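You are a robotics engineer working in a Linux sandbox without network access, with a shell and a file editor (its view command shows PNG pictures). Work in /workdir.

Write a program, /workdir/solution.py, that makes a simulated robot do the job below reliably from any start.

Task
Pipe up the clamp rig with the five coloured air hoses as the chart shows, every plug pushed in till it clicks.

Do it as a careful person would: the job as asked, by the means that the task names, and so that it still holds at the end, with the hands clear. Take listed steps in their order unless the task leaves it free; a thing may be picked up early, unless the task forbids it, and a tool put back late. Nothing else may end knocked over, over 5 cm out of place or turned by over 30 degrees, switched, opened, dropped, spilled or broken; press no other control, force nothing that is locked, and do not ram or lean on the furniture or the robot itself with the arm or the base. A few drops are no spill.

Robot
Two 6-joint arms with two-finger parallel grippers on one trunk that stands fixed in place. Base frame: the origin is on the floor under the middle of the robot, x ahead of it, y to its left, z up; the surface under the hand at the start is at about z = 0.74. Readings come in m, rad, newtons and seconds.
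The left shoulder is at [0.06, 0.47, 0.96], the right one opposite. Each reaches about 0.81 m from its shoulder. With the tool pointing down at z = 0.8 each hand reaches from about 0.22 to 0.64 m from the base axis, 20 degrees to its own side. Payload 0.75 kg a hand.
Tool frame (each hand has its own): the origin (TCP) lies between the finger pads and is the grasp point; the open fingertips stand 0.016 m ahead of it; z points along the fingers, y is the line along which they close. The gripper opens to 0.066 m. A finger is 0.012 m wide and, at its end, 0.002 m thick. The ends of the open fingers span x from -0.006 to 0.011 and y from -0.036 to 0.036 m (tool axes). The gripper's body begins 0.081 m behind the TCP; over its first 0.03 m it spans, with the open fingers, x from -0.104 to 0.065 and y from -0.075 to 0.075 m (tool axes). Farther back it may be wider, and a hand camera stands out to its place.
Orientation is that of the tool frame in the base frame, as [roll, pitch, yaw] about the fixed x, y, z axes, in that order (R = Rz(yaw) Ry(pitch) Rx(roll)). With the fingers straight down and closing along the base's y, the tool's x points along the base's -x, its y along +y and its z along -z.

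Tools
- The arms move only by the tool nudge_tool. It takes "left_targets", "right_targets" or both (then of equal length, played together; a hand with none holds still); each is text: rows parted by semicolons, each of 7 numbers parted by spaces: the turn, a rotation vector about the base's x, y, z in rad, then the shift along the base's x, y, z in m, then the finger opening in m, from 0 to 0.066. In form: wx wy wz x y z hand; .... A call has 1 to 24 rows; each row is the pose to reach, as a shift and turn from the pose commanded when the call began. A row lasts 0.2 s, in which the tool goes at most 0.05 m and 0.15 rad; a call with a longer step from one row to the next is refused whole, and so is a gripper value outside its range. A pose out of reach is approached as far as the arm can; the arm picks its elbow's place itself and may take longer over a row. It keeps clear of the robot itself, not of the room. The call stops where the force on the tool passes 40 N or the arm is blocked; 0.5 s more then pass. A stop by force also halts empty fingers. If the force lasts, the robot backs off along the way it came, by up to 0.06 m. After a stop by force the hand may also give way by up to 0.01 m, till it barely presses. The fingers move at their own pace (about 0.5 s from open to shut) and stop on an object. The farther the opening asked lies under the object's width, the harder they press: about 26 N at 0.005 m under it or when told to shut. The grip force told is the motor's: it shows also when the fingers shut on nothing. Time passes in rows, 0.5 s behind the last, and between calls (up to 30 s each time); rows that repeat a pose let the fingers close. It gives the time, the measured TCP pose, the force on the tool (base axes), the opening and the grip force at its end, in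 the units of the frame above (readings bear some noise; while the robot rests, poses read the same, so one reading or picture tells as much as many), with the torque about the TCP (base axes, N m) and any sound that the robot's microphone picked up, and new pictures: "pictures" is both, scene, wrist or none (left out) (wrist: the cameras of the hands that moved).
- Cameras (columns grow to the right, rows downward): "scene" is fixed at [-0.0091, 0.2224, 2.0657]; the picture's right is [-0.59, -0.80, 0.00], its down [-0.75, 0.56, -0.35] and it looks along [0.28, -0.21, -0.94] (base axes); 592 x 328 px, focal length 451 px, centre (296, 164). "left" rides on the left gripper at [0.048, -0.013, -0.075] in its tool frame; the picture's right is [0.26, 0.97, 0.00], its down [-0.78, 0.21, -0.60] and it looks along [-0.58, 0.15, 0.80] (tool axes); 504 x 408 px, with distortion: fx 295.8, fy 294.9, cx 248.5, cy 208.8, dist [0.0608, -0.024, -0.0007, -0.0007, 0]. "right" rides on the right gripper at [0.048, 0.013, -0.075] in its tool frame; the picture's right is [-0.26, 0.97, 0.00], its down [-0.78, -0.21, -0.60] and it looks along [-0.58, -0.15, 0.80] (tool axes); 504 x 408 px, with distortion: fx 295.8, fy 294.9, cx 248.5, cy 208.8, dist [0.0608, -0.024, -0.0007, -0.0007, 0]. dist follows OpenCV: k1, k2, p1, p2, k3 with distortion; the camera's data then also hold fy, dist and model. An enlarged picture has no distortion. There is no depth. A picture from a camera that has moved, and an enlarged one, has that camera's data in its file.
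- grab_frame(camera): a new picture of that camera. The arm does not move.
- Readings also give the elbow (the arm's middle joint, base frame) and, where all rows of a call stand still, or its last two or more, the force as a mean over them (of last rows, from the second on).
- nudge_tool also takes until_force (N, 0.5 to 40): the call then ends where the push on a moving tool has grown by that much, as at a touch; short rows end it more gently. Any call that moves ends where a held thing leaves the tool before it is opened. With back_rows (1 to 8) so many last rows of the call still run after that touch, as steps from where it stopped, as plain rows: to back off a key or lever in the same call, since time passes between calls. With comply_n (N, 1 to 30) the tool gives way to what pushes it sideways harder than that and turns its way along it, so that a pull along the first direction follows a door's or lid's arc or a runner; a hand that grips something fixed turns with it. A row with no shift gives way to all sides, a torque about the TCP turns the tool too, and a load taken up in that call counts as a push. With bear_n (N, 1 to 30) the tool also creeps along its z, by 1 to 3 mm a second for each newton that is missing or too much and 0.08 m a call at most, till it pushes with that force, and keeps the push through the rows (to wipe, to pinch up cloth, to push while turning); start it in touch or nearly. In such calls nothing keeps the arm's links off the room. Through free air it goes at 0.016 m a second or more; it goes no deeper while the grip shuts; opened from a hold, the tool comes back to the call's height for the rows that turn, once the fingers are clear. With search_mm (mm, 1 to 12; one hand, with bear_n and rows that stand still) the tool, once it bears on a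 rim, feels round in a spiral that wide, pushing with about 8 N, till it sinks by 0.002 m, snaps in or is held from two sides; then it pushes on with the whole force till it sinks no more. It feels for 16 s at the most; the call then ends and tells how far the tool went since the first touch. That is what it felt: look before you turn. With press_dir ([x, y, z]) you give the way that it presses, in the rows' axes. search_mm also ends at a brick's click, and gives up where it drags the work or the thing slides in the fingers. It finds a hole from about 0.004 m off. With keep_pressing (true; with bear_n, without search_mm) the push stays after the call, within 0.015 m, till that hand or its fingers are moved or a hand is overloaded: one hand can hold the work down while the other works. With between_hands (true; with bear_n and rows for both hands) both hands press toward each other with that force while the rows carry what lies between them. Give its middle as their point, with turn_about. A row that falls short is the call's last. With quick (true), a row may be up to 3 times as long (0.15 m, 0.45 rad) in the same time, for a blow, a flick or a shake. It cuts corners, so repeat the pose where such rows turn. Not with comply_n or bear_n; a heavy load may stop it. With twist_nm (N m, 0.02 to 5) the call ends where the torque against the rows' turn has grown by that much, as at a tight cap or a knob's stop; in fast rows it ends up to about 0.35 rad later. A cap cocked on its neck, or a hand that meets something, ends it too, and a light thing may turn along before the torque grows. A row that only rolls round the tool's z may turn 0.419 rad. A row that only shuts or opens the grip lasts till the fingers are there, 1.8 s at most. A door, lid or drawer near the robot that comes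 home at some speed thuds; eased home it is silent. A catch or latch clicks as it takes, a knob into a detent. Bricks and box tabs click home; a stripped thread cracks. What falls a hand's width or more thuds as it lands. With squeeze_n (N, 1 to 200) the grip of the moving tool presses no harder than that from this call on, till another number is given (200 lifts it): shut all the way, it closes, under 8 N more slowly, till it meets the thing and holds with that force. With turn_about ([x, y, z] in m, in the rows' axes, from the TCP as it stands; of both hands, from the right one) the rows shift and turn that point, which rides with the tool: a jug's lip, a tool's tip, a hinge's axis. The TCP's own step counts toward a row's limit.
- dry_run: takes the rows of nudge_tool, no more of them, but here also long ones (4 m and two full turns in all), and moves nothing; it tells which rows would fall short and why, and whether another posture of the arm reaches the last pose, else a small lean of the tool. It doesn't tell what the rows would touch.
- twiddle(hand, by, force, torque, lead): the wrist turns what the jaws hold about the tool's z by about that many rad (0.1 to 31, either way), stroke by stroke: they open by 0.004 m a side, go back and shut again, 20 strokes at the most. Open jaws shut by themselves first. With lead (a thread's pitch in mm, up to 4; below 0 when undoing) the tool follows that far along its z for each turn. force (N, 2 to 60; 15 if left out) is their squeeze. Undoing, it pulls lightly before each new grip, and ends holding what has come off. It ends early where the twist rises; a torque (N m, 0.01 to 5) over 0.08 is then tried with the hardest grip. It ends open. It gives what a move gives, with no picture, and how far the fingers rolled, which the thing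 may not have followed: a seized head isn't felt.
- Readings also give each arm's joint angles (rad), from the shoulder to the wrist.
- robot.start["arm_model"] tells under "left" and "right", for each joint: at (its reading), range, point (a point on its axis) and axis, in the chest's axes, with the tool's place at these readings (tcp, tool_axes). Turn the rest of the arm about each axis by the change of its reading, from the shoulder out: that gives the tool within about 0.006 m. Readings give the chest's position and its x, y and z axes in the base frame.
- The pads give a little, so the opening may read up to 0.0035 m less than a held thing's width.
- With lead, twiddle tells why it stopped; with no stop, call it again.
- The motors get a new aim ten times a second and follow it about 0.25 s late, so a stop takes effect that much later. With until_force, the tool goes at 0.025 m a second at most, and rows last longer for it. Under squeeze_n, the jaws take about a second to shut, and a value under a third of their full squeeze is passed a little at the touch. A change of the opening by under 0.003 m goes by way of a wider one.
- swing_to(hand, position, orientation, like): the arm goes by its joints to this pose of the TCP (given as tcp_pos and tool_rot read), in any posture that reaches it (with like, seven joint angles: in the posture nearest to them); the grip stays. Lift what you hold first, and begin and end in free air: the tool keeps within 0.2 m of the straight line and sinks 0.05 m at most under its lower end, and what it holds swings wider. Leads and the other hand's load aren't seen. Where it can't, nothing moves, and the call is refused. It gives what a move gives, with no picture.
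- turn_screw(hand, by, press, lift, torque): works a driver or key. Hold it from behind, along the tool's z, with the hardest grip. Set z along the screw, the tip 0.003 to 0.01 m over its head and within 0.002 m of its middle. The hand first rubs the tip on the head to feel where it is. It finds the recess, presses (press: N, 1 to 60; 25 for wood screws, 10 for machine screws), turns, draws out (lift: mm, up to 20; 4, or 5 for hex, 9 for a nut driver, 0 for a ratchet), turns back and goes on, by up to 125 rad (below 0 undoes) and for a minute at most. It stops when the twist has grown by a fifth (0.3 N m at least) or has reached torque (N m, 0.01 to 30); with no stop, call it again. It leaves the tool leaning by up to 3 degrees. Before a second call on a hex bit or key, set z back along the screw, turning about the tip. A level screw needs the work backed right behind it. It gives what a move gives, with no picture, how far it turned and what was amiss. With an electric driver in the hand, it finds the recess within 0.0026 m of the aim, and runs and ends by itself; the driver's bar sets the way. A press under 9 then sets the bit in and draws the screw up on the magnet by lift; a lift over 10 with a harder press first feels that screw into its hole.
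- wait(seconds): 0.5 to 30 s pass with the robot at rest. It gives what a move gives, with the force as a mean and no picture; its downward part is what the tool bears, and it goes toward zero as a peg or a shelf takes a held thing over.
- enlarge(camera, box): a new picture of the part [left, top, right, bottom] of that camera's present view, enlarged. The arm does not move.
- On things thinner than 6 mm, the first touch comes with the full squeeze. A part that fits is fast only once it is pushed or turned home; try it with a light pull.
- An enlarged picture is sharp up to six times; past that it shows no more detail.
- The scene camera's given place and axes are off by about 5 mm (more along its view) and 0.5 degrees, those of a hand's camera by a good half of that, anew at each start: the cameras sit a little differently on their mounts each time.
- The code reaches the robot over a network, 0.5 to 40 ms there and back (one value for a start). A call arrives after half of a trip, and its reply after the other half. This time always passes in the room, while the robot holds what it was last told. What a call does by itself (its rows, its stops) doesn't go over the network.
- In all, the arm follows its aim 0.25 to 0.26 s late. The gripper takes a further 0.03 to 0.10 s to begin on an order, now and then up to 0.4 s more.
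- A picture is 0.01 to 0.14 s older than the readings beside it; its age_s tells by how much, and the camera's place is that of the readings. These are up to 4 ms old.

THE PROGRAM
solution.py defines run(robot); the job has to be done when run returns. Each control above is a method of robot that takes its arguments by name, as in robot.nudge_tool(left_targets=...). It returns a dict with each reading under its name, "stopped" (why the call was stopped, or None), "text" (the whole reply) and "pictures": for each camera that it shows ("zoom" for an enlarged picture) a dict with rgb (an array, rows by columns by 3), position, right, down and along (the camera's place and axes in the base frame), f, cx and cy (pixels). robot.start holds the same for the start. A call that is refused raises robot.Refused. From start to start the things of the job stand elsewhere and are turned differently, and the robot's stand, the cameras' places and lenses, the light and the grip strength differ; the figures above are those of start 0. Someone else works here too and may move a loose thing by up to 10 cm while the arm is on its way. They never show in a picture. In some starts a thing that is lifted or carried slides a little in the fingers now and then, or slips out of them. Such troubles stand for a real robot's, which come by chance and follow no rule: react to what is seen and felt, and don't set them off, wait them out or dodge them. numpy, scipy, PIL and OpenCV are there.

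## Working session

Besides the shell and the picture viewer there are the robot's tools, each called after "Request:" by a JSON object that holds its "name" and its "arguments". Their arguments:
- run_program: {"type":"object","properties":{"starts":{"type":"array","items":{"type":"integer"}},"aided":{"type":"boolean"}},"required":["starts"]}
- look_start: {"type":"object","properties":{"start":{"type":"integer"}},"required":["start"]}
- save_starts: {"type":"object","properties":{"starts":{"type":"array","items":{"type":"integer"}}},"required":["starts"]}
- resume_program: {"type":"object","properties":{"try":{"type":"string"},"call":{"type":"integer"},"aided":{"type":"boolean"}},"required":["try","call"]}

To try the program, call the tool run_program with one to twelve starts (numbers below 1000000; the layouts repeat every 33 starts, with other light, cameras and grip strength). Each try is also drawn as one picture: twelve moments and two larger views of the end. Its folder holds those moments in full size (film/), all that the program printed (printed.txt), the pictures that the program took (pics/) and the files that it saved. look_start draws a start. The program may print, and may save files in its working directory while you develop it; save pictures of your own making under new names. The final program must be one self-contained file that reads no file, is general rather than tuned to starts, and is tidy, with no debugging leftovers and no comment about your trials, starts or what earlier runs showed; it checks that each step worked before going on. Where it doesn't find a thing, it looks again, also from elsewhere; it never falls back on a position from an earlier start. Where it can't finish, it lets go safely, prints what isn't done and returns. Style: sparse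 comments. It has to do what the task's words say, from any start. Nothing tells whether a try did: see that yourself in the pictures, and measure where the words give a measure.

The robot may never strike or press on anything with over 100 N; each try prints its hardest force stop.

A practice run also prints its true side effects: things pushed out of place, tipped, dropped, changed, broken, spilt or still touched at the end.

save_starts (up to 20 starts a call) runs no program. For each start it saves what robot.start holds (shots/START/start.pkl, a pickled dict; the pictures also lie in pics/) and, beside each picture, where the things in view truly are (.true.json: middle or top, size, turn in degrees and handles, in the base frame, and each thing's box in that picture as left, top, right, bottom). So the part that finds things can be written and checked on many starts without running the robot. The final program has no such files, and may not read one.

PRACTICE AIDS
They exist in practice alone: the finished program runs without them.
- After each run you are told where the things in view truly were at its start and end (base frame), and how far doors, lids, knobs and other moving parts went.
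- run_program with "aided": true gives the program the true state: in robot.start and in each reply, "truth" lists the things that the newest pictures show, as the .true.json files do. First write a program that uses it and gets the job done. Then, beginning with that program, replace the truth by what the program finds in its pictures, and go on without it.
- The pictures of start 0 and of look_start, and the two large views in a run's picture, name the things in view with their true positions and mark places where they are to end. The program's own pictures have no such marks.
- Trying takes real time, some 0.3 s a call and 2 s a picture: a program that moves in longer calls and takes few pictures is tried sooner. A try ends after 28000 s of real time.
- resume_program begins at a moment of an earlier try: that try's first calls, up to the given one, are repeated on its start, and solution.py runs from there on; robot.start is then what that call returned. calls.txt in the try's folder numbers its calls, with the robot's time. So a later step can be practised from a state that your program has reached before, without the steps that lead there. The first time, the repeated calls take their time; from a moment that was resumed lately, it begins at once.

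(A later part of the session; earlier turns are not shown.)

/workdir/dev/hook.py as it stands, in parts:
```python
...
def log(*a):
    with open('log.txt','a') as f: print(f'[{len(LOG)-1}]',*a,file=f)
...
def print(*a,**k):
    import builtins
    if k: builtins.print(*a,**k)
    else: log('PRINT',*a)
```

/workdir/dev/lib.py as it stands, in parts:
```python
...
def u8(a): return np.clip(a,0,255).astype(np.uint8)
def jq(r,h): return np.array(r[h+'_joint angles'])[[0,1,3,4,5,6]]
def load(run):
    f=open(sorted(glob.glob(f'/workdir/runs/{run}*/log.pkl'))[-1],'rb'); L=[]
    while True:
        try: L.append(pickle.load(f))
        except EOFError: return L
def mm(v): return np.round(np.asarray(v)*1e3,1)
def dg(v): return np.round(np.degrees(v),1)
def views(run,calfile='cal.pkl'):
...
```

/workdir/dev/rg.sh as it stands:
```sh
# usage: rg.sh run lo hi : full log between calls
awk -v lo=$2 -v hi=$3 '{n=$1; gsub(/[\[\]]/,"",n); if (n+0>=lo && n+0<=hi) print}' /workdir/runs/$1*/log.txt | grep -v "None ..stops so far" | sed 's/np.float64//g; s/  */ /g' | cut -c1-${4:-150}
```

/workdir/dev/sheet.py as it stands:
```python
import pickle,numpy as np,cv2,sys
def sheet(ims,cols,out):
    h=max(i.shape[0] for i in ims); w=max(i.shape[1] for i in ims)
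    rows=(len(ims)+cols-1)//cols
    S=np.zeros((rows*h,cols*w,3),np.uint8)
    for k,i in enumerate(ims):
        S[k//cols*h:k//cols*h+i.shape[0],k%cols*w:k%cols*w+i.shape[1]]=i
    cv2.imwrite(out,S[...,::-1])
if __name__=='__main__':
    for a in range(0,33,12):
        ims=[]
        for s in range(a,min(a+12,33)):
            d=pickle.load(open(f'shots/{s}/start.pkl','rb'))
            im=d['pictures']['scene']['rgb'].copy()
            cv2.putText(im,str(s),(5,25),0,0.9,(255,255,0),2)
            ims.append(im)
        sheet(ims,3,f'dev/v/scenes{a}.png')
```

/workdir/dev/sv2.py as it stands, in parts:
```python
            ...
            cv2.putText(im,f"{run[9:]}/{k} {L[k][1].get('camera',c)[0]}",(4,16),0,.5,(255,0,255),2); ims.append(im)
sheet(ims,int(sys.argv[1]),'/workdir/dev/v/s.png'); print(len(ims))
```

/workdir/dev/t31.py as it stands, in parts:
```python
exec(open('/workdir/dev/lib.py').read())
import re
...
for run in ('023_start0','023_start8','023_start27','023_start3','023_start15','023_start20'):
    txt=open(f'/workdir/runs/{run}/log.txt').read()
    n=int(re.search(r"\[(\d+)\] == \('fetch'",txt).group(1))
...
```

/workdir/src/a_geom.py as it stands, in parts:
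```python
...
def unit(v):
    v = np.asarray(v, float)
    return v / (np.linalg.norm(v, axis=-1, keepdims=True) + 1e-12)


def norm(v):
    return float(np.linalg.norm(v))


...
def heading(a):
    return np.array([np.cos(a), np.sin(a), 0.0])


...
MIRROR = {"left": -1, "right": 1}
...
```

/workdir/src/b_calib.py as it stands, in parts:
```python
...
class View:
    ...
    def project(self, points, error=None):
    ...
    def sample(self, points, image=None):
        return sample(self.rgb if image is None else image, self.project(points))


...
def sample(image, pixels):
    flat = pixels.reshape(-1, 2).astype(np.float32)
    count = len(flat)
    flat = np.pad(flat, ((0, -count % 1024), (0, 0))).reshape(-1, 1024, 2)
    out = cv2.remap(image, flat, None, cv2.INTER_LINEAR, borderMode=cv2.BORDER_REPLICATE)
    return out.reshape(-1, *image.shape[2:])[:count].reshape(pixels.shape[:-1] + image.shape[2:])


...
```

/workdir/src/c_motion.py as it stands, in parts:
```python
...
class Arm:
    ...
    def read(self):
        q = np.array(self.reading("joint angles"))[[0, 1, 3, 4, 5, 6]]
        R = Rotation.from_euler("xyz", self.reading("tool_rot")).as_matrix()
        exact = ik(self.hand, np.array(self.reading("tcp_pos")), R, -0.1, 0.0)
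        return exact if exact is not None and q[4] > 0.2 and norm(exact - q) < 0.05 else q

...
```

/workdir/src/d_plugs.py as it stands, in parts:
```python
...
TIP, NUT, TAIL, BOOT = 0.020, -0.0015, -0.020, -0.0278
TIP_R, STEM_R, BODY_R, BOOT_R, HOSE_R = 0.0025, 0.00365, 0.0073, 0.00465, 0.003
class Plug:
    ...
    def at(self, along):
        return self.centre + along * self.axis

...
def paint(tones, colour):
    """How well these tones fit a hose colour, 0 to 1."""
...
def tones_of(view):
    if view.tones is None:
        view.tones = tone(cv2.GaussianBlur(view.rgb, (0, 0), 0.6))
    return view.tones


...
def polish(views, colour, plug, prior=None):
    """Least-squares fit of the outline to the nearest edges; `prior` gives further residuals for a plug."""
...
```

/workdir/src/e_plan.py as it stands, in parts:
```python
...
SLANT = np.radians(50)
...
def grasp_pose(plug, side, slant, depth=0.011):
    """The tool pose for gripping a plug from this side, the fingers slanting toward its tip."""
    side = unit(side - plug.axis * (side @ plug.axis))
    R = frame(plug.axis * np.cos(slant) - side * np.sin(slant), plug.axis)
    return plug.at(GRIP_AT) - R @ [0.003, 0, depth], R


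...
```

```bash
cd /workdir; cat >> src/d_plugs.py <<'E'


def trace_hose(views, colour, plug, count=11, step=0.015):
    """Points along the hose that leaves a plug, as two pictures show it."""
    bends = np.mgrid[-3:4, -3:4].reshape(2, -1).T * 0.13
    paths, ways, scores = plug.at(BOOT)[None, None], -plug.axis[None], np.zeros(1)
    for _ in range(count):
        across = unit(np.cross(ways, views[0].eye - plug.centre))
        ways = unit(ways[:, None] + bends @ np.stack([across, np.cross(ways, across)], 1)).reshape(-1, 3)
        paths = np.repeat(paths, len(bends), axis=0)
        scores = (scores[:, None] - 1.5 * (bends ** 2).sum(1)).ravel()
        points = paths[:, -1] + np.array([0.33, 0.67, 1])[:, None, None] * step * ways
        for view in views:
            aside = 2.2 * HOSE_R * unit(np.cross(ways, points - view.eye))
            middle, left, right = (sample(tones_of(view), view.project(points + k * aside)) for k in (0, -1, 1))
            ridge = np.sqrt(np.maximum(((middle - left) * (middle - right)).sum(-1), 0))
            scores += (np.tanh(3 * ridge) * (0.3 + 0.7 * paint(middle, colour))).mean(0)
        best = np.argsort(-scores)[:60]
        paths, ways, scores = np.concatenate([paths[best], points[-1, best, None]], 1), ways[best], scores[best]
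    return paths[0]
E
cat > dev/t32.py <<'E'
exec(open('/workdir/dev/lib.py').read())
import re
ims=[]; D=[]
for run in sys.argv[1:]:
    txt=open(f'/workdir/runs/{run}/log.txt').read()
    L,cal,V=views(run)
    for m in re.finditer(r"\[(\d+)\] == \('hand_over', \['(\w+)'\].*\n.*held (\w+).*\n\[(\d+)\]   find \w+ 2 \| \[(.*?)\] tilt (\d+) az (-?\d+).*\n.*take (\w+) side \[(.*?)\] (\S+)\n((?:.*\n){1,7})",txt):
        n=int(m.group(4)); col=m.group(2)
        t,a=np.radians([float(m.group(6)),float(m.group(7))])
        plug=Plug(np.array(m.group(5).split(),float)/1e3,[np.sin(t)*np.cos(a),np.sin(t)*np.sin(a),-np.cos(t)])
        vs=[V[n-2],V[n]]; plug=polish(vs,col,plug)
        H=trace_hose(vs,col,plug)
        side=np.array(m.group(9).split(),float); p,R=grasp_pose(plug,side,np.radians(float(m.group(10))),0.006)
        T=(H-p)@R; d=T-[0.003,0,0.006]; up=d@[-.766,0,-.643]; fw=d@[-.643,0,.766]
        mv=re.findall(r"moved (\[.*?\])",m.group(11)); tk=re.findall(r"(?:took|held \w+) tip (\[.*?\])",m.group(11))
        print(run[9:],n,col[:3],m.group(8)[0],'fw,y@14:',int(np.interp(.14,up,fw)*1e3),int(np.interp(.14,up,d[:,1])*1e3),'@17',int(np.interp(.17,up,fw)*1e3),int(np.interp(.17,up,d[:,1])*1e3),*[re.sub(' +',' ',x) for x in mv[1:2]+tk[:2]])
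        D.append((run,n,col,m.group(8),plug.centre,plug.axis,H))
        for v in vs:
            im=u8(v.rgb).copy()
            for u in v.project(H): cv2.circle(im,tuple(np.round(u).astype(int)),2,(255,0,255),-1)
            c=v.project(H[5]).astype(int); im=np.pad(im,((200,200),(200,200),(0,0)))[c[1]+200-130:c[1]+200+110,c[0]+200-55:c[0]+200+55].copy()
            cv2.putText(im,f"{run[9:]}/{n}",(2,12),0,.4,(255,0,255),1); ims.append(im)
sheet(ims,14,'/workdir/dev/v/s.png'); pickle.dump(D,open('/tmp/hang.pkl','wb'))
E
python3 dev/t32.py 023_start0 023_start8 023_start27 023_start3 023_start15 023_start20
```

```text
0 68 red l fw,y@14: -18 22 @17 -31 24 [ 0.3 -0.2 -0.4] [25.5 0. 25.8] [21.7 -0.2 32.2]
0 154 blu r fw,y@14: 1 -19 @17 0 -10 [ 0.3 0.4 -0.6] [26.3 0. 25.6] [27.8 0.3 24.2]
0 225 yel l fw,y@14: 20 -21 @17 17 -31 [ 0.2 -0.6 -0.6] [26.4 -0. 25.8] [26.5 -0. 23.2]
0 271 yel r fw,y@14: -16 -59 @17 -21 -57 [ 0.2 0.1 -0.4] [26. -0. 25.2] [27.5 0.1 23.7]
8 68 red l fw,y@14: 11 -27 @17 10 -42 [ 0.6 -2.4 -2.4] [25.8 -0. 25.7] [27.5 -0.1 21.2]
8 143 blu r fw,y@14: 8 -26 @17 16 -25 [ 1.1 3.8 -4.1] [26. 0. 25.8] [27.9 0.1 28.7]
8 235 yel l fw,y@14: -17 16 @17 -33 30 [-2.7 -0. 3.3] [26.8 0. 25. ] [26.1 -0.9 34.7]
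8 346 gre r fw,y@14: 23 76 @17 26 84 [27.9 -0.7 28.8]
8 478 whi r fw,y@14: -27 -19 @17 -46 -34 [-4.3 12.3 10.1] [25.9 0. 25.4] [36.3 1.6 24.8]
27 68 red l fw,y@14: 13 5 @17 22 0 [ 1.5 -4.5 -4.4] [27.3 0. 25.4] [26.6 0.2 22.4]
27 184 blu r fw,y@14: -28 -18 @17 -38 -26 [-0.1 0.8 0.2] [25.9 -0. 26.3] [28.4 1.1 34.3]
27 263 yel l fw,y@14: 15 17 @17 29 29 [ 1.9 -2.5 -3.2] [26.2 -0. 25.2] [25.8 -0.4 23.1]
27 426 gre r fw,y@14: -20 -21 @17 -34 -37 [ 3.3 2. -3. ]
27 453 gre r fw,y@14: -3 -17 @17 -4 -33 [-0.9 0.2 3.1] [28.3 -0. 24.4] [28. 0.4 25.7]
27 604 whi l fw,y@14: -16 27 @17 -27 38 [ 0.7 -0.1 -0.8] [26.3 0. 25.9] [26.5 -0.4 24.3]
3 71 red l fw,y@14: -3 13 @17 -6 4 [ 0.3 -1. -1. ] [26.3 -0. 25.9] [25.7 0.8 24.8]
3 176 blu r fw,y@14: -19 -21 @17 -35 -20 [-0.2 -0.9 0.3] [25.3 -0. 25. ] [26.4 0.3 31.4]
3 256 yel l fw,y@14: 17 20 @17 22 20 [ 0.5 -0.7 -0.9] [25.7 0. 25. ] [25.5 -0.3 24. ]
3 400 gre r fw,y@14: 1 -21 @17 -14 -23 [-0.2 -0.1 -0.1] [25.7 0. 23.9] [26.1 -0.7 21.2]
3 516 whi r fw,y@14: 63 16 @17 75 26 [ 0.2 0.2 -0.4] [29.9 0. 19.2] [31.1 0.2 19.3]
15 65 red l fw,y@14: 1 21 @17 -4 10 [-0.5 1.4 0.6] [19.9 0. 22.1] [19.1 0. 22.5]
15 85 red l fw,y@14: 18 22 @17 32 28 [-0.1 0. -0.3] [19.9 0. 20.5] [17.8 0.2 18.9]
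15 105 red l fw,y@14: 4 22 @17 -2 16 [ 0.5 -0.7 -0.9] [26.8 0. 25.8] [27.3 -0.2 24.4]
15 180 blu r fw,y@14: 0 -18 @17 -1 -9 [ 0.2 0.9 -1. ] [25.8 0. 25.1] [27.2 -0.1 22.5]
15 253 yel l fw,y@14: 10 26 @17 15 27 [ 0. -0.1 -0.4] [27.1 0. 25.9] [27.6 0.3 24.6]
15 332 gre r fw,y@14: 17 11 @17 31 12 [-0.2 -0.8 0.7] [26.5 0. 25.1] [27.8 0.6 24.3]
15 465 whi l fw,y@14: 19 18 @17 34 33 [-2. 4.7 4. ] [21.7 0. 25.4] [20.4 0.1 25. ]
20 110 red l fw,y@14: 21 20 @17 26 34 [ 0.7 -4.1 -1.9] [30.1 0. 18.8] [32.5 -0.8 12.5]
20 191 blu r fw,y@14: -27 -18 @17 -43 -25 [-0.7 23.4 6.5] [27.3 -0.2 29.7]
20 222 blu r fw,y@14: -31 -29 @17 -44 -39 [-1.8 5.1 7.8] [26.2 0. 25.5] [39.1 3. 18.3]
20 311 yel l fw,y@14: 8 21 @17 7 20 [ 1. -3.8 -4.1] [24.1 0. 23.7] [26.2 -0.1 24.6]
20 432 gre r fw,y@14: 6 -16 @17 22 -32 [ 0.7 3.3 -3.7] [24.2 0. 22.5] [24. 0.2 26.8]
20 519 whi r fw,y@14: 9 -21 @17 17 -31 [-1.1 -2. 0.3] [22.1 0. 23.3] [23.4 1. 21.9]
```

View /workdir/dev/v/s.png

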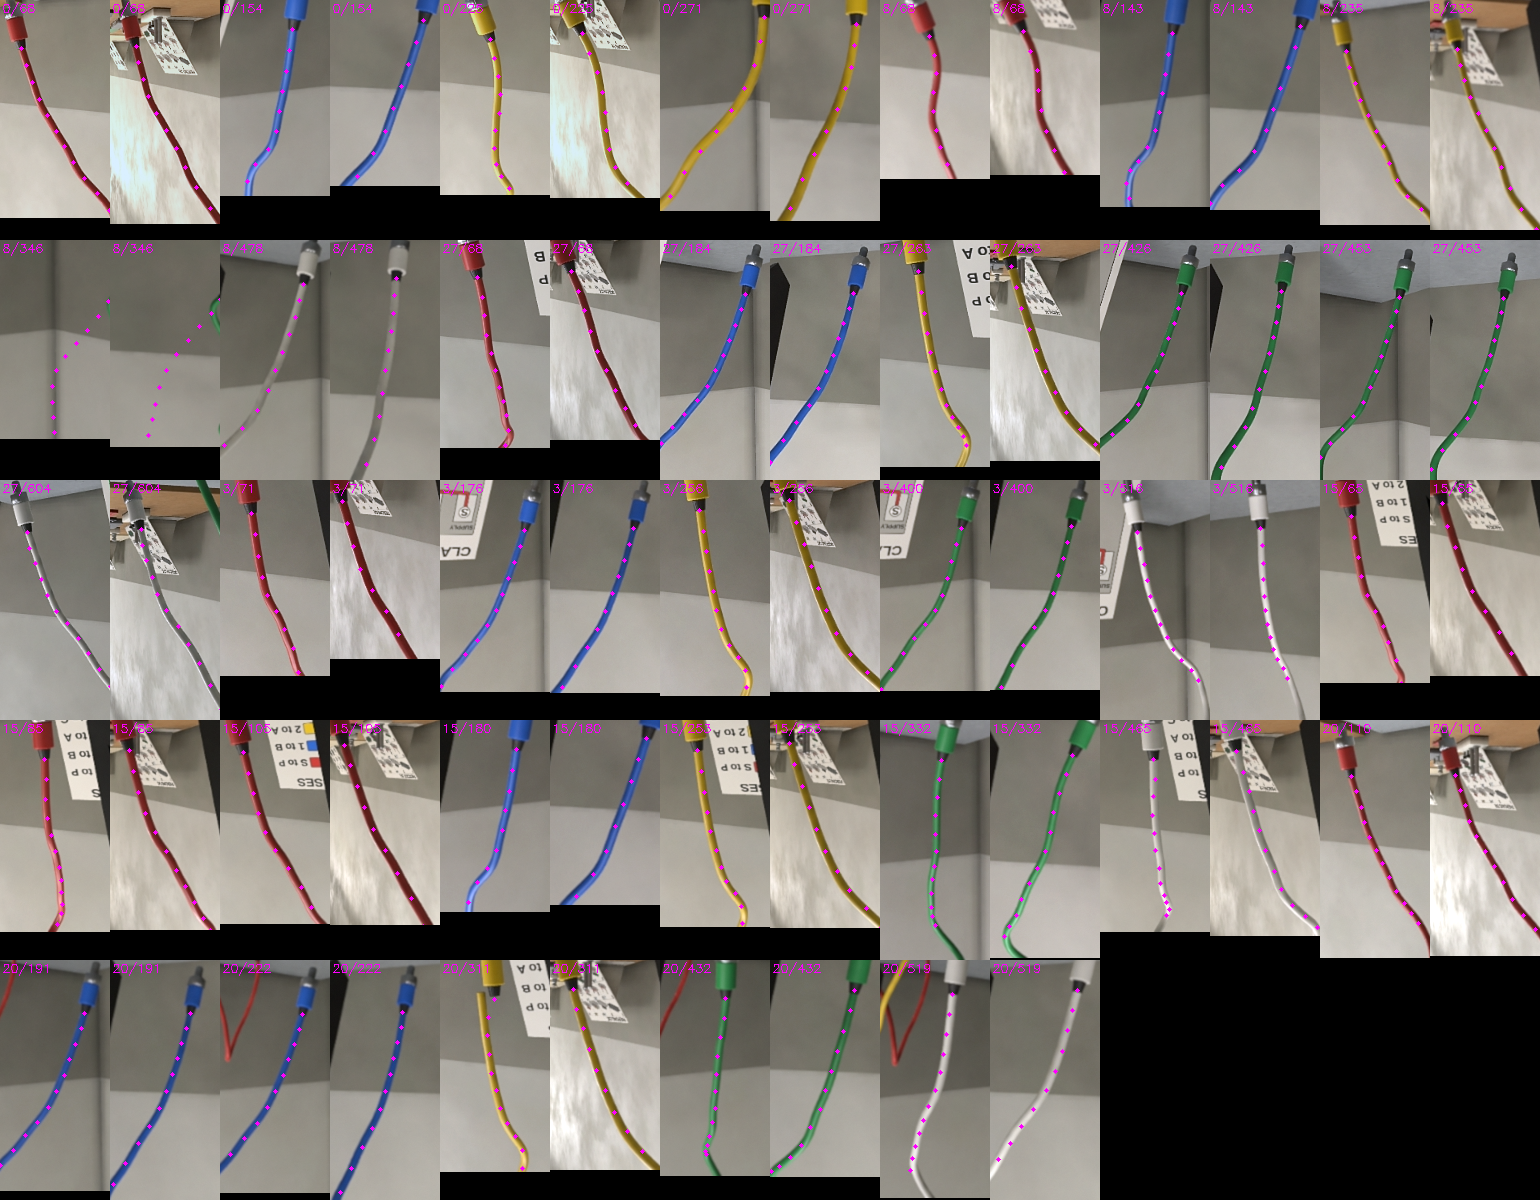

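```bash
cd /workdir; cat > dev/t33.py <<'E'
exec(open('/workdir/dev/lib.py').read())
D=pickle.load(open('/tmp/hang.pkl','rb')); C={}
for run,n,col,h,c,a,H in D:
    L=C.get(run) or C.setdefault(run,load(run))
    w=max(i for i in range(n) if L[i][0]=='wait'); t0=L[w][2]['t']; T=[]
    for i in range(w,n+5):
        if L[i][2].get('pictures'):
            t=[x['centre'] for x in L[i][2].get('truth',[]) if x['name']==col+' hose plug' and norm(x['centre']-c)<0.06]
            if t: T.append((L[i][2].get('t',L[i-1][2].get('t'))-t0,np.array(t[0])))
    m=np.median([x for _,x in T],axis=0); s=-MIRROR[h]
    plug=Plug(c,a); fw=[]
    for b in (80,95,110,125,140,155):
        p,R=grasp_pose(plug,heading(np.radians(b)*s),SLANT,0.006); d=(H-p)@R-[0.003,0,0.006]
        fw.append(int(np.interp(.15,d@[-.766,0,-.643],d@[-.643,0,.766])*1e3))
    print(run[9:],n,' '.join(f"{t:.0f}s:{norm(x-m)*1e3:.0f}" for t,x in T),'|',mm(c*[1,s,1]).astype(int),'|',fw)
E
python3 dev/t33.py
```

```text
0 68 0s:13 5s:0 9s:0 18s:0 20s:0 | [ 344 -195  914] | [-32, -28, -22, -15, -6, 1]
0 154 0s:12 5s:3 9s:1 16s:0 18s:0 | [ 312 -121  921] | [-8, -4, 0, 4, 8, 11]
0 225 0s:28 5s:0 9s:0 18s:0 19s:0 | [ 334 -149  929] | [28, 25, 21, 16, 9, 2]
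0 271 0s:26 5s:2 9s:0 19s:2 21s:2 | [ 261 -115  902] | [-58, -50, -38, -24, -8, 8]
8 68 0s:2 5s:0 9s:0 17s:0 19s:0 | [ 323 -147  943] | [25, 19, 12, 4, -3, -12]
8 143 0s:11 5s:2 8s:0 16s:0 18s:0 | [ 319 -128  914] | [-3, 3, 11, 18, 24, 28]
8 235 0s:14 5s:1 9s:0 17s:0 19s:8 | [ 350 -197  909] | [-28, -25, -20, -15, -8, 0]
8 346 0s:0 5s:0 8s:0 16s:0 | [ 299 -234  950] | [45, 33, 21, 9, -4, -21]
8 478 0s:9 5s:0 8s:0 20s:0 23s:21 | [ 359 -192  886] | [-39, -43, -43, -40, -34, -26]
27 68 0s:20 5s:0 9s:0 17s:0 19s:0 | [ 318 -134  922] | [11, 13, 15, 16, 15, 14]
27 184 0s:0 5s:0 8s:0 17s:0 18s:2 | [ 349 -194  884] | [-38, -36, -31, -24, -16, -7]
27 263 0s:24 5s:0 9s:0 18s:0 20s:0 | [ 314 -124  903] | [-3, 3, 11, 17, 23, 27]Traceback (most recent call last):
  File "/workdir/dev/t33.py", line 9, in <module>
    if t: T.append((L[i][2].get('t',L[i-1][2].get('t'))-t0,np.array(t[0])))
                    ~~~~~~~~~~~~~~~~~~~~~~~~~~~~~~~~~~~^~~
TypeError: unsupported operand type(s) for -: 'NoneType' and 'float'
```

```bash
cd /workdir; cat > dev/t34.py <<'E'
exec(open('/workdir/dev/lib.py').read())
for a in sys.argv[1:]:
    run,h,lo,hi=a.split(':'); L=load(run); print(a)
    for i in range(int(lo),int(hi)+1):
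        n,k,r=L[i]
        if n!='nudge_tool' or h+'_targets' not in k: continue
        X=np.array([[float(x) for x in r.split()] for r in k[h+'_targets'].split(';')])
        b=[x for _,_,x in L[:i] if 'left_tcp_pos' in x][-1]
        print(i,len(X),'cmd',mm(X[-1,3:6]),dg(X[-1,:3]),'went',mm(np.array(r[h+'_tcp_pos'])-b[h+'_tcp_pos']),'q',jq(r,h),'F',r[h+'_force'])
E
python3 dev/t34.py 023_start15:left:66:73 023_start20:left:111:118 023_start3:right:517:523 | sed 's/  */ /g'
```

```text
023_start15:left:66:73
66 5 cmd [ 15.7 -50. 32. ] [-7.4 25.4 14.5] went [ 15.8 -46.6 45.2] q [ 1.025 0.37 1.534 0.686 0.513 -0.545] F [-5.3, 6.5, -0.2]
68 4 cmd [ 2.4 -30.7 -29.5] [ 2.9 0.1 -0.7] went [ 3.6 -29.6 -29. ] q [ 1.056 0.504 1.393 0.576 0.538 -0.428] F [-5.3, 9.5, -0.6]
70 3 cmd [ 1.2 -13.3 -10.1] [-1.5 -0.2 -0. ] went [ -0.3 -13.3 -11.7] q [ 1.066 0.552 1.36 0.609 0.51 -0.452] F [-4.9, 7.9, 1.0]
71 3 cmd [ 3.1 -6.6 -8.9] [ 0.3 -0.1 0.5] went [ 3.3 -7.1 -9.9] q [ 1.07 0.592 1.323 0.593 0.508 -0.433] F [-4.1, 10.0, 0.6]
72 1 cmd [-4.1 3. 15.6] [-1.3 -0.5 -0.3] went [-2.9 0.9 -5.2] q [ 1.073 0.592 1.339 0.604 0.497 -0.443] F [7.3, -10.9, -1.8]
73 4 cmd [0. 0. 0.] [0. 0. 0.] went [-0.8 0.2 0.4] q [ 1.073 0.59 1.346 0.621 0.49 -0.459] F [6.6, -11.9, -0.4]
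023_start20:left:111:118
111 8 cmd [ 54.6 -120.8 10.6] [-23.6 22.6 4.8] went [ 52.8 -118.4 25.6] q [ 0.998 0.74 1.162 1.318 0.485 -1.176] F [-9.1, 10.7, 1.8]
113 3 cmd [ -3.8 -23.1 -22.3] [ 0.2 -0.1 0.1] went [ -1.4 -21.3 -23.1] q [ 1.023 0.841 1.054 1.297 0.469 -1.14 ] F [-6.3, 12.6, 2.2]
115 4 cmd [ -1.8 -22.9 -6.9] [ 3.9 1. -1.9] went [ 0.1 -23.5 -6.2] q [ 1.038 0.967 0.791 0.96 0.56 -0.778] F [-9.1, 15.9, 1.6]
116 3 cmd [ 0.3 -10.4 -6.2] [ 0.3 -0. 0. ] went [ 0.6 -10.8 -8.1] q [ 1.047 1.037 0.679 0.897 0.579 -0.707] F [-10.7, 17.0, 2.0]
117 1 cmd [-0. 0. 24.4] [-1.4 -0.8 0. ] went [-0.8 -0.5 1.4] q [ 1.051 1.037 0.668 0.869 0.585 -0.677] F [0.6, 0.0, -3.6]
118 4 cmd [0. 0. 0.] [0. 0. 0.] went [-0.4 -0.3 0.7] q [ 1.051 1.037 0.668 0.869 0.585 -0.675] F [1.7, -2.5, 0.7]
023_start3:right:517:523
517 10 cmd [ 26.5 96.9 -20.2] [ 8.6 -1.3 -32.5] went [26.5 94.7 -5.4] q [ 1.358 0.766 1.084 -0.991 0.717 1.173] F [-3.4, -13.8, 1.6]
519 4 cmd [ 27.2 13.1 -30.2] [-2.6 0.9 0. ] went [ 25.2 13.5 -30.5] q [ 1.318 0.899 0.916 -0.904 0.73 1.042] F [-3.8, -15.9, 1.2]
521 3 cmd [13.9 9.2 -8.5] [-1.4 1.9 -0.7] went [13.8 10. -8.4] q [ 1.299 1.004 0.716 -0.775 0.808 0.89 ] F [-4.8, -18.5, 0.5]
522 3 cmd [ 8.6 4.6 -7.1] [ 0.3 0. -0. ] went [ 8.6 5. -7.7] q [ 1.286 1.065 0.625 -0.747 0.824 0.848] F [-4.7, -20.3, 1.0]
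523 4 cmd [0. 0. 0.] [0. 0. 0.] went [ 0.6 0.4 -1.8] q [ 1.285 1.065 0.628 -0.747 0.817 0.853] F [0.6, 6.7, 1.8]
```

```bash
cd /workdir; f() { echo "--- $1 $2-$3"; sh dev/rg.sh 023_start$1 $2 $3 175 | grep -v " tip \[.*F \[\|tip run"; }; f 20 50 66; f 8 286 301; f 8 416 431; f 3 455 470; f 27 338 349
```

```text
--- 20 50-66
[50] find red 2 | [ 282.1 -172.3 747.8] tilt 86 az -175 s=0.59 err [-0.9 0.7 0.8] ttilt 90 | [ 286.2 -213.4 749.6] tilt 89 az -175 s=0.58 err [-1.8 1.6 2.6] ttilt 90 | [ 406.2
[50] take right side [-0.02 -0. 1. ] 50.0
[52] refind [ 288.4 -212.8 748.2] tilt 91 az -175 s=0.62 err [0.4 2.2 1.2] ttilt 90 moved [ 2.2 0.7 -1.5]
[54] refind [ 284.3 -214. 740.7] tilt 94 az -175 s=0.58 err [-3.7 1. -6.3] ttilt 90 moved [-4.2 -1.2 -7.5]
[58] reply nudge_tool stopped in row 1 (right hand): the force on the tool passed its limit at 40 N (the readings are from after the stop); the commanded pose is now the measu
[58] took tip [26.1 0. 39.5] slant 51.0 y -0.0 s=0.00 w=13.4 F 31.2
[60] held right tip [26.6 0. 32.1] slant 47.1 y -0.5 s=0.64 w=13.4 | [ 292.9 -217.6 780.5] tilt 90 az -175 s=0.64 err [-0.1 2.4 0.5] ttilt 90
[61] == ('hand_over', ['red']) t 116.0 cpu 30
[62] reply nudge_tool stopped in row 8 (right hand): the held thing left the tool; the commanded pose is now the measured one ['heard: thud', 'stopped in row 8 (right hand): t
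[64] PRINT red hose: a move was stopped: stopped in row 8 (right hand): the held thing left the tool; the commanded pose is now the measured one
[64] == ('recover', 'a move was stopped: stopped in row 8 (right hand): the held thing left the tool; the commanded pose is now the measured one') t 119.5 cpu 30
[64] put_down right 0.1
--- 8 286-301
[286] DONE yellow 455.0 [[0.41, 0.037, 0.8], [0.517, -0.085, 0.8]]
[286] == ('fetch', ['green', ['3', 'C']]) t 455.0 cpu 94
[286] find green 1 | [325.9 144.9 745.7] tilt 77 az 148 s=0.52 err [ 6.9 -4.1 -2.3] ttilt 89 | [301.1 111.3 740.3] tilt 71 az 148 s=0.41 err [ 8.1 -4.7 -6.7] ttilt 90
[286] find green 1 | [295.9 116.1 753. ] tilt 92 az 142 s=0.56 err [2.9 0.1 6. ] ttilt 90 | [321.1 149.1 753.2] tilt 91 az 142 s=0.55 err [2.1 0.1 5.2] ttilt 89 | [311.1 92.3 
[290] find green 2 | [326. 146.8 743. ] tilt 85 az 142 s=0.52 err [ 7. -2.2 -5. ] ttilt 89 | [299.2 113.3 742.4] tilt 86 az 144 s=0.50 err [ 6.2 -2.7 -4.6] ttilt 90 | [358.9 1
[290] take left side [-0.1 0.08 0.99] 80.0
[292] refind [327. 145.9 745.7] tilt 85 az 142 s=0.52 err [ 8. -3.1 -2.3] ttilt 89 moved [ 0.7 -0.8 2.7]
[294] refind [326.7 145.2 745.8] tilt 85 az 142 s=0.51 err [ 7.7 -3.8 -2.2] ttilt 89 moved [-0.3 -0.7 0.1]
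[297] took tip [33.6 -0. 16.5] slant 80.1 y -0.0 s=0.00 w=13.5 F 23.1
[300] held left tip [34.2 -0.2 16.7] slant 82.1 y -0.3 s=0.29 w=13.5 | [327.2 144.8 773.4] tilt 87 az 142 s=0.29 err [ 6.2 -3.2 -3.6] ttilt 90
[300] PRINT green hose: the plug in the left hand has to be laid down better
[300] == ('recover', 'the plug in the left hand has to be laid down better') t 480.1 cpu 106
[300] put_down left 13.5
--- 8 416-431
[419] find white 2 | [276.6 1.6 746.2] tilt 87 az 102 s=0.44 err [ 4.6 -1.4 -0.8] ttilt 90 | [317.6 9.2 743.3] tilt 86 az 104 s=0.44 err [ 4.6 -3.8 -3.7] ttilt 90
[419] take left side [ 0.02 -0.09 1. ] 95.0
[421] refind [275.4 2.7 752.8] tilt 94 az 103 s=0.55 err [ 3.4 -0.3 5.8] ttilt 90 moved [-1.5 1.4 8.9]
[423] refind [276.7 0.4 743. ] tilt 84 az 102 s=0.51 err [ 4.7 -2.6 -4. ] ttilt 90 moved [ 1.3 -2.3 -9.8]
[427] took tip [33.8 0. 9. ] slant 95.3 y 0.0 s=0.00 w=13.4 F 23.2
[430] held left tip [29.1 0.5 17.2] slant 91.6 y 0.0 s=0.32 w=13.4 | [278.8 -2.5 760. ] tilt 81 az 102 s=0.32 err [ 4.8 -9.5 -11. ] ttilt 91
[430] PRINT white hose: the plug in the left hand has to be laid down better
[430] == ('recover', 'the plug in the left hand has to be laid down better') t 717.6 cpu 175
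[430] put_down left 13.4
--- 3 455-470
[456] DONE green 741.8 [[0.468, -0.083, 0.8], [0.36, -0.058, 0.801]]
[456] == ('fetch', ['white', ['4', 'D']]) t 741.8 cpu 148
[456] find white 1 | [564.7 280.2 729.3] tilt 72 az -67 s=0.43 err [294.7 247.2 -17.7] ttilt 90 | [572.9 277.1 719.2] tilt 10 az 32 s=0.31 err [302.9 244.1 -27.8] ttilt 90
[456] find white 1 | [ 512.9 -180.3 747.8] tilt 146 az -14 s=0.55 err [ 242.9 -213.3 0.8] ttilt 90 | [ 506.4 -160.4 760.5] tilt 147 az -3 s=0.54 err [ 236.4 -193.4 13.5] ttilt
[456] find white 1 | [466.6 133.2 767.5] tilt 95 az -10 s=0.50 err [196.6 100.2 20.5] ttilt 90 | [476.6 -37.9 786.3] tilt 56 az -160 s=0.45 err [206.6 -70.9 39.3] ttilt 90 | [
[456] find white 1 | [453. 109.3 743.9] tilt 71 az -22 s=0.46 err [183. 76.3 -3.1] ttilt 90 | [445. 105.8 754.8] tilt 28 az 58 s=0.34 err [175. 72.8 7.8] ttilt 90 | [623.3 317
[456] find white 1 | [ 615.4 -590.4 788.2] tilt 83 az -94 s=0.28 err [ 345.4 -623.4 41.2] ttilt 90 | [ 639.7 -588. 762.4] tilt 74 az 67 s=0.28 err [ 369.7 -621. 15.4] ttilt 90
[456] find white 1 | [ 352.5 -125. 790.7] tilt 86 az 151 s=0.36 err [ 82.5 -158. 43.7] ttilt 90 | [ 491. -123.7 775. ] tilt 130 az -2 s=0.34 err [ 221. -156.7 28. ] ttilt 90 |
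[456] find white 1 | [266.9 31.5 757.7] tilt 88 az 79 s=0.63 err [-3.1 -1.5 10.7] ttilt 90 | [448.8 99.2 771.9] tilt 136 az 123 s=0.41 err [178.8 66.2 24.9] ttilt 90 | [328.3 
[456] find white 1 | [225.3 43.7 745.8] tilt 93 az 77 s=0.70 err [-3.7 1.7 -1.2] ttilt 90 | [266.6 35.3 745.7] tilt 92 az 78 s=0.61 err [-3.4 2.3 -1.3] ttilt 90 | [478. 207.8 
[456] find white 1 | [492.3 -98.4 773.7] tilt 120 az -23 s=0.34 err [ 222.3 -131.4 26.7] ttilt 90 | [ 493.8 -119.8 762. ] tilt 122 az -8 s=0.33 err [ 223.8 -152.8 15. ] ttilt 
[460] find white 2 | [226.6 39.6 745.2] tilt 86 az 76 s=0.56 err [-2.4 -2.4 -1.8] ttilt 90 | [268.4 30.7 744.7] tilt 86 az 76 s=0.56 err [-1.6 -2.3 -2.3] ttilt 90 | [374.9 -58
[460] take left side [ 0.18 -0.01 0.98] 80.0
[462] refind [225.7 41.3 747.4] tilt 89 az 79 s=0.64 err [-3.3 -0.7 0.4] ttilt 90 moved [-0.8 1.5 1.9]
[464] refind [225.8 41.5 746.5] tilt 90 az 78 s=0.61 err [-3.2 -0.5 -0.5] ttilt 90 moved [ 0. 0.2 -0.9]
[467] took tip [33.5 0. 17.4] slant 80.0 y -0.0 s=0.00 w=13.4 F 33.6
[469] held left tip [31.9 0.2 17.6] slant 78.0 y 0.2 s=0.62 w=13.4 | [224.8 41.8 771.6] tilt 89 az 78 s=0.62 err [-4.2 -1.2 -1.4] ttilt 91
[469] PRINT white hose: the plug in the left hand has to be laid down better
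[469] == ('recover', 'the plug in the left hand has to be laid down better') t 783.2 cpu 175
[469] put_down left 13.4
--- 27 338-349
[344] find green 1 | [237.7 218.1 752.1] tilt 91 az -163 s=0.60 err [-4.3 -2.9 5.1] ttilt 90 | [249.2 178.8 751.3] tilt 90 az -164 s=0.59 err [-3.8 -2.2 4.3] ttilt 90
[344] find green 1 | [247.7 190. 741. ] tilt 80 az -175 s=0.64 err [-5.3 9. -6. ] ttilt 90 | [235.7 228.9 743.1] tilt 79 az -177 s=0.62 err [-6.3 7.9 -3.9] ttilt 90
[348] find green 2 | [236.5 221.3 741.7] tilt 87 az -164 s=0.57 err [-5.5 0.3 -5.3] ttilt 90 | [248.7 180.3 740.3] tilt 87 az -163 s=0.54 err [-4.3 -0.7 -6.7] ttilt 90
[348] PRINT green hose: no green plug can be gripped
[348] == ('recover', 'no green plug can be gripped') t 519.2 cpu 109
[349] == ('fetch', ['green', ['3', 'C']]) t 528.2 cpu 109
```

```bash
cd /workdir; python3 - <<'E'
exec(open('/workdir/dev/lib.py').read())
ims=[]
for r,fs in (('20',(0,2,3)),('8',(0,5,6)),('3',(0,8,9)),('27',(0,6,7))):
    F=sorted(glob.glob(f'runs/023_start{r}/film/*.png'))
    for k in fs:
        im=cv2.imread(F[k])[60:330,120:500,::-1].copy(); im=cv2.resize(im,None,fx=1.3,fy=1.3,interpolation=cv2.INTER_CUBIC)
        cv2.putText(im,r+' '+os.path.basename(F[k]),(4,16),0,.5,(255,0,255),2); ims.append(im)
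sheet(ims,3,'dev/v/s.png')
E
```

```text
(no output)
```

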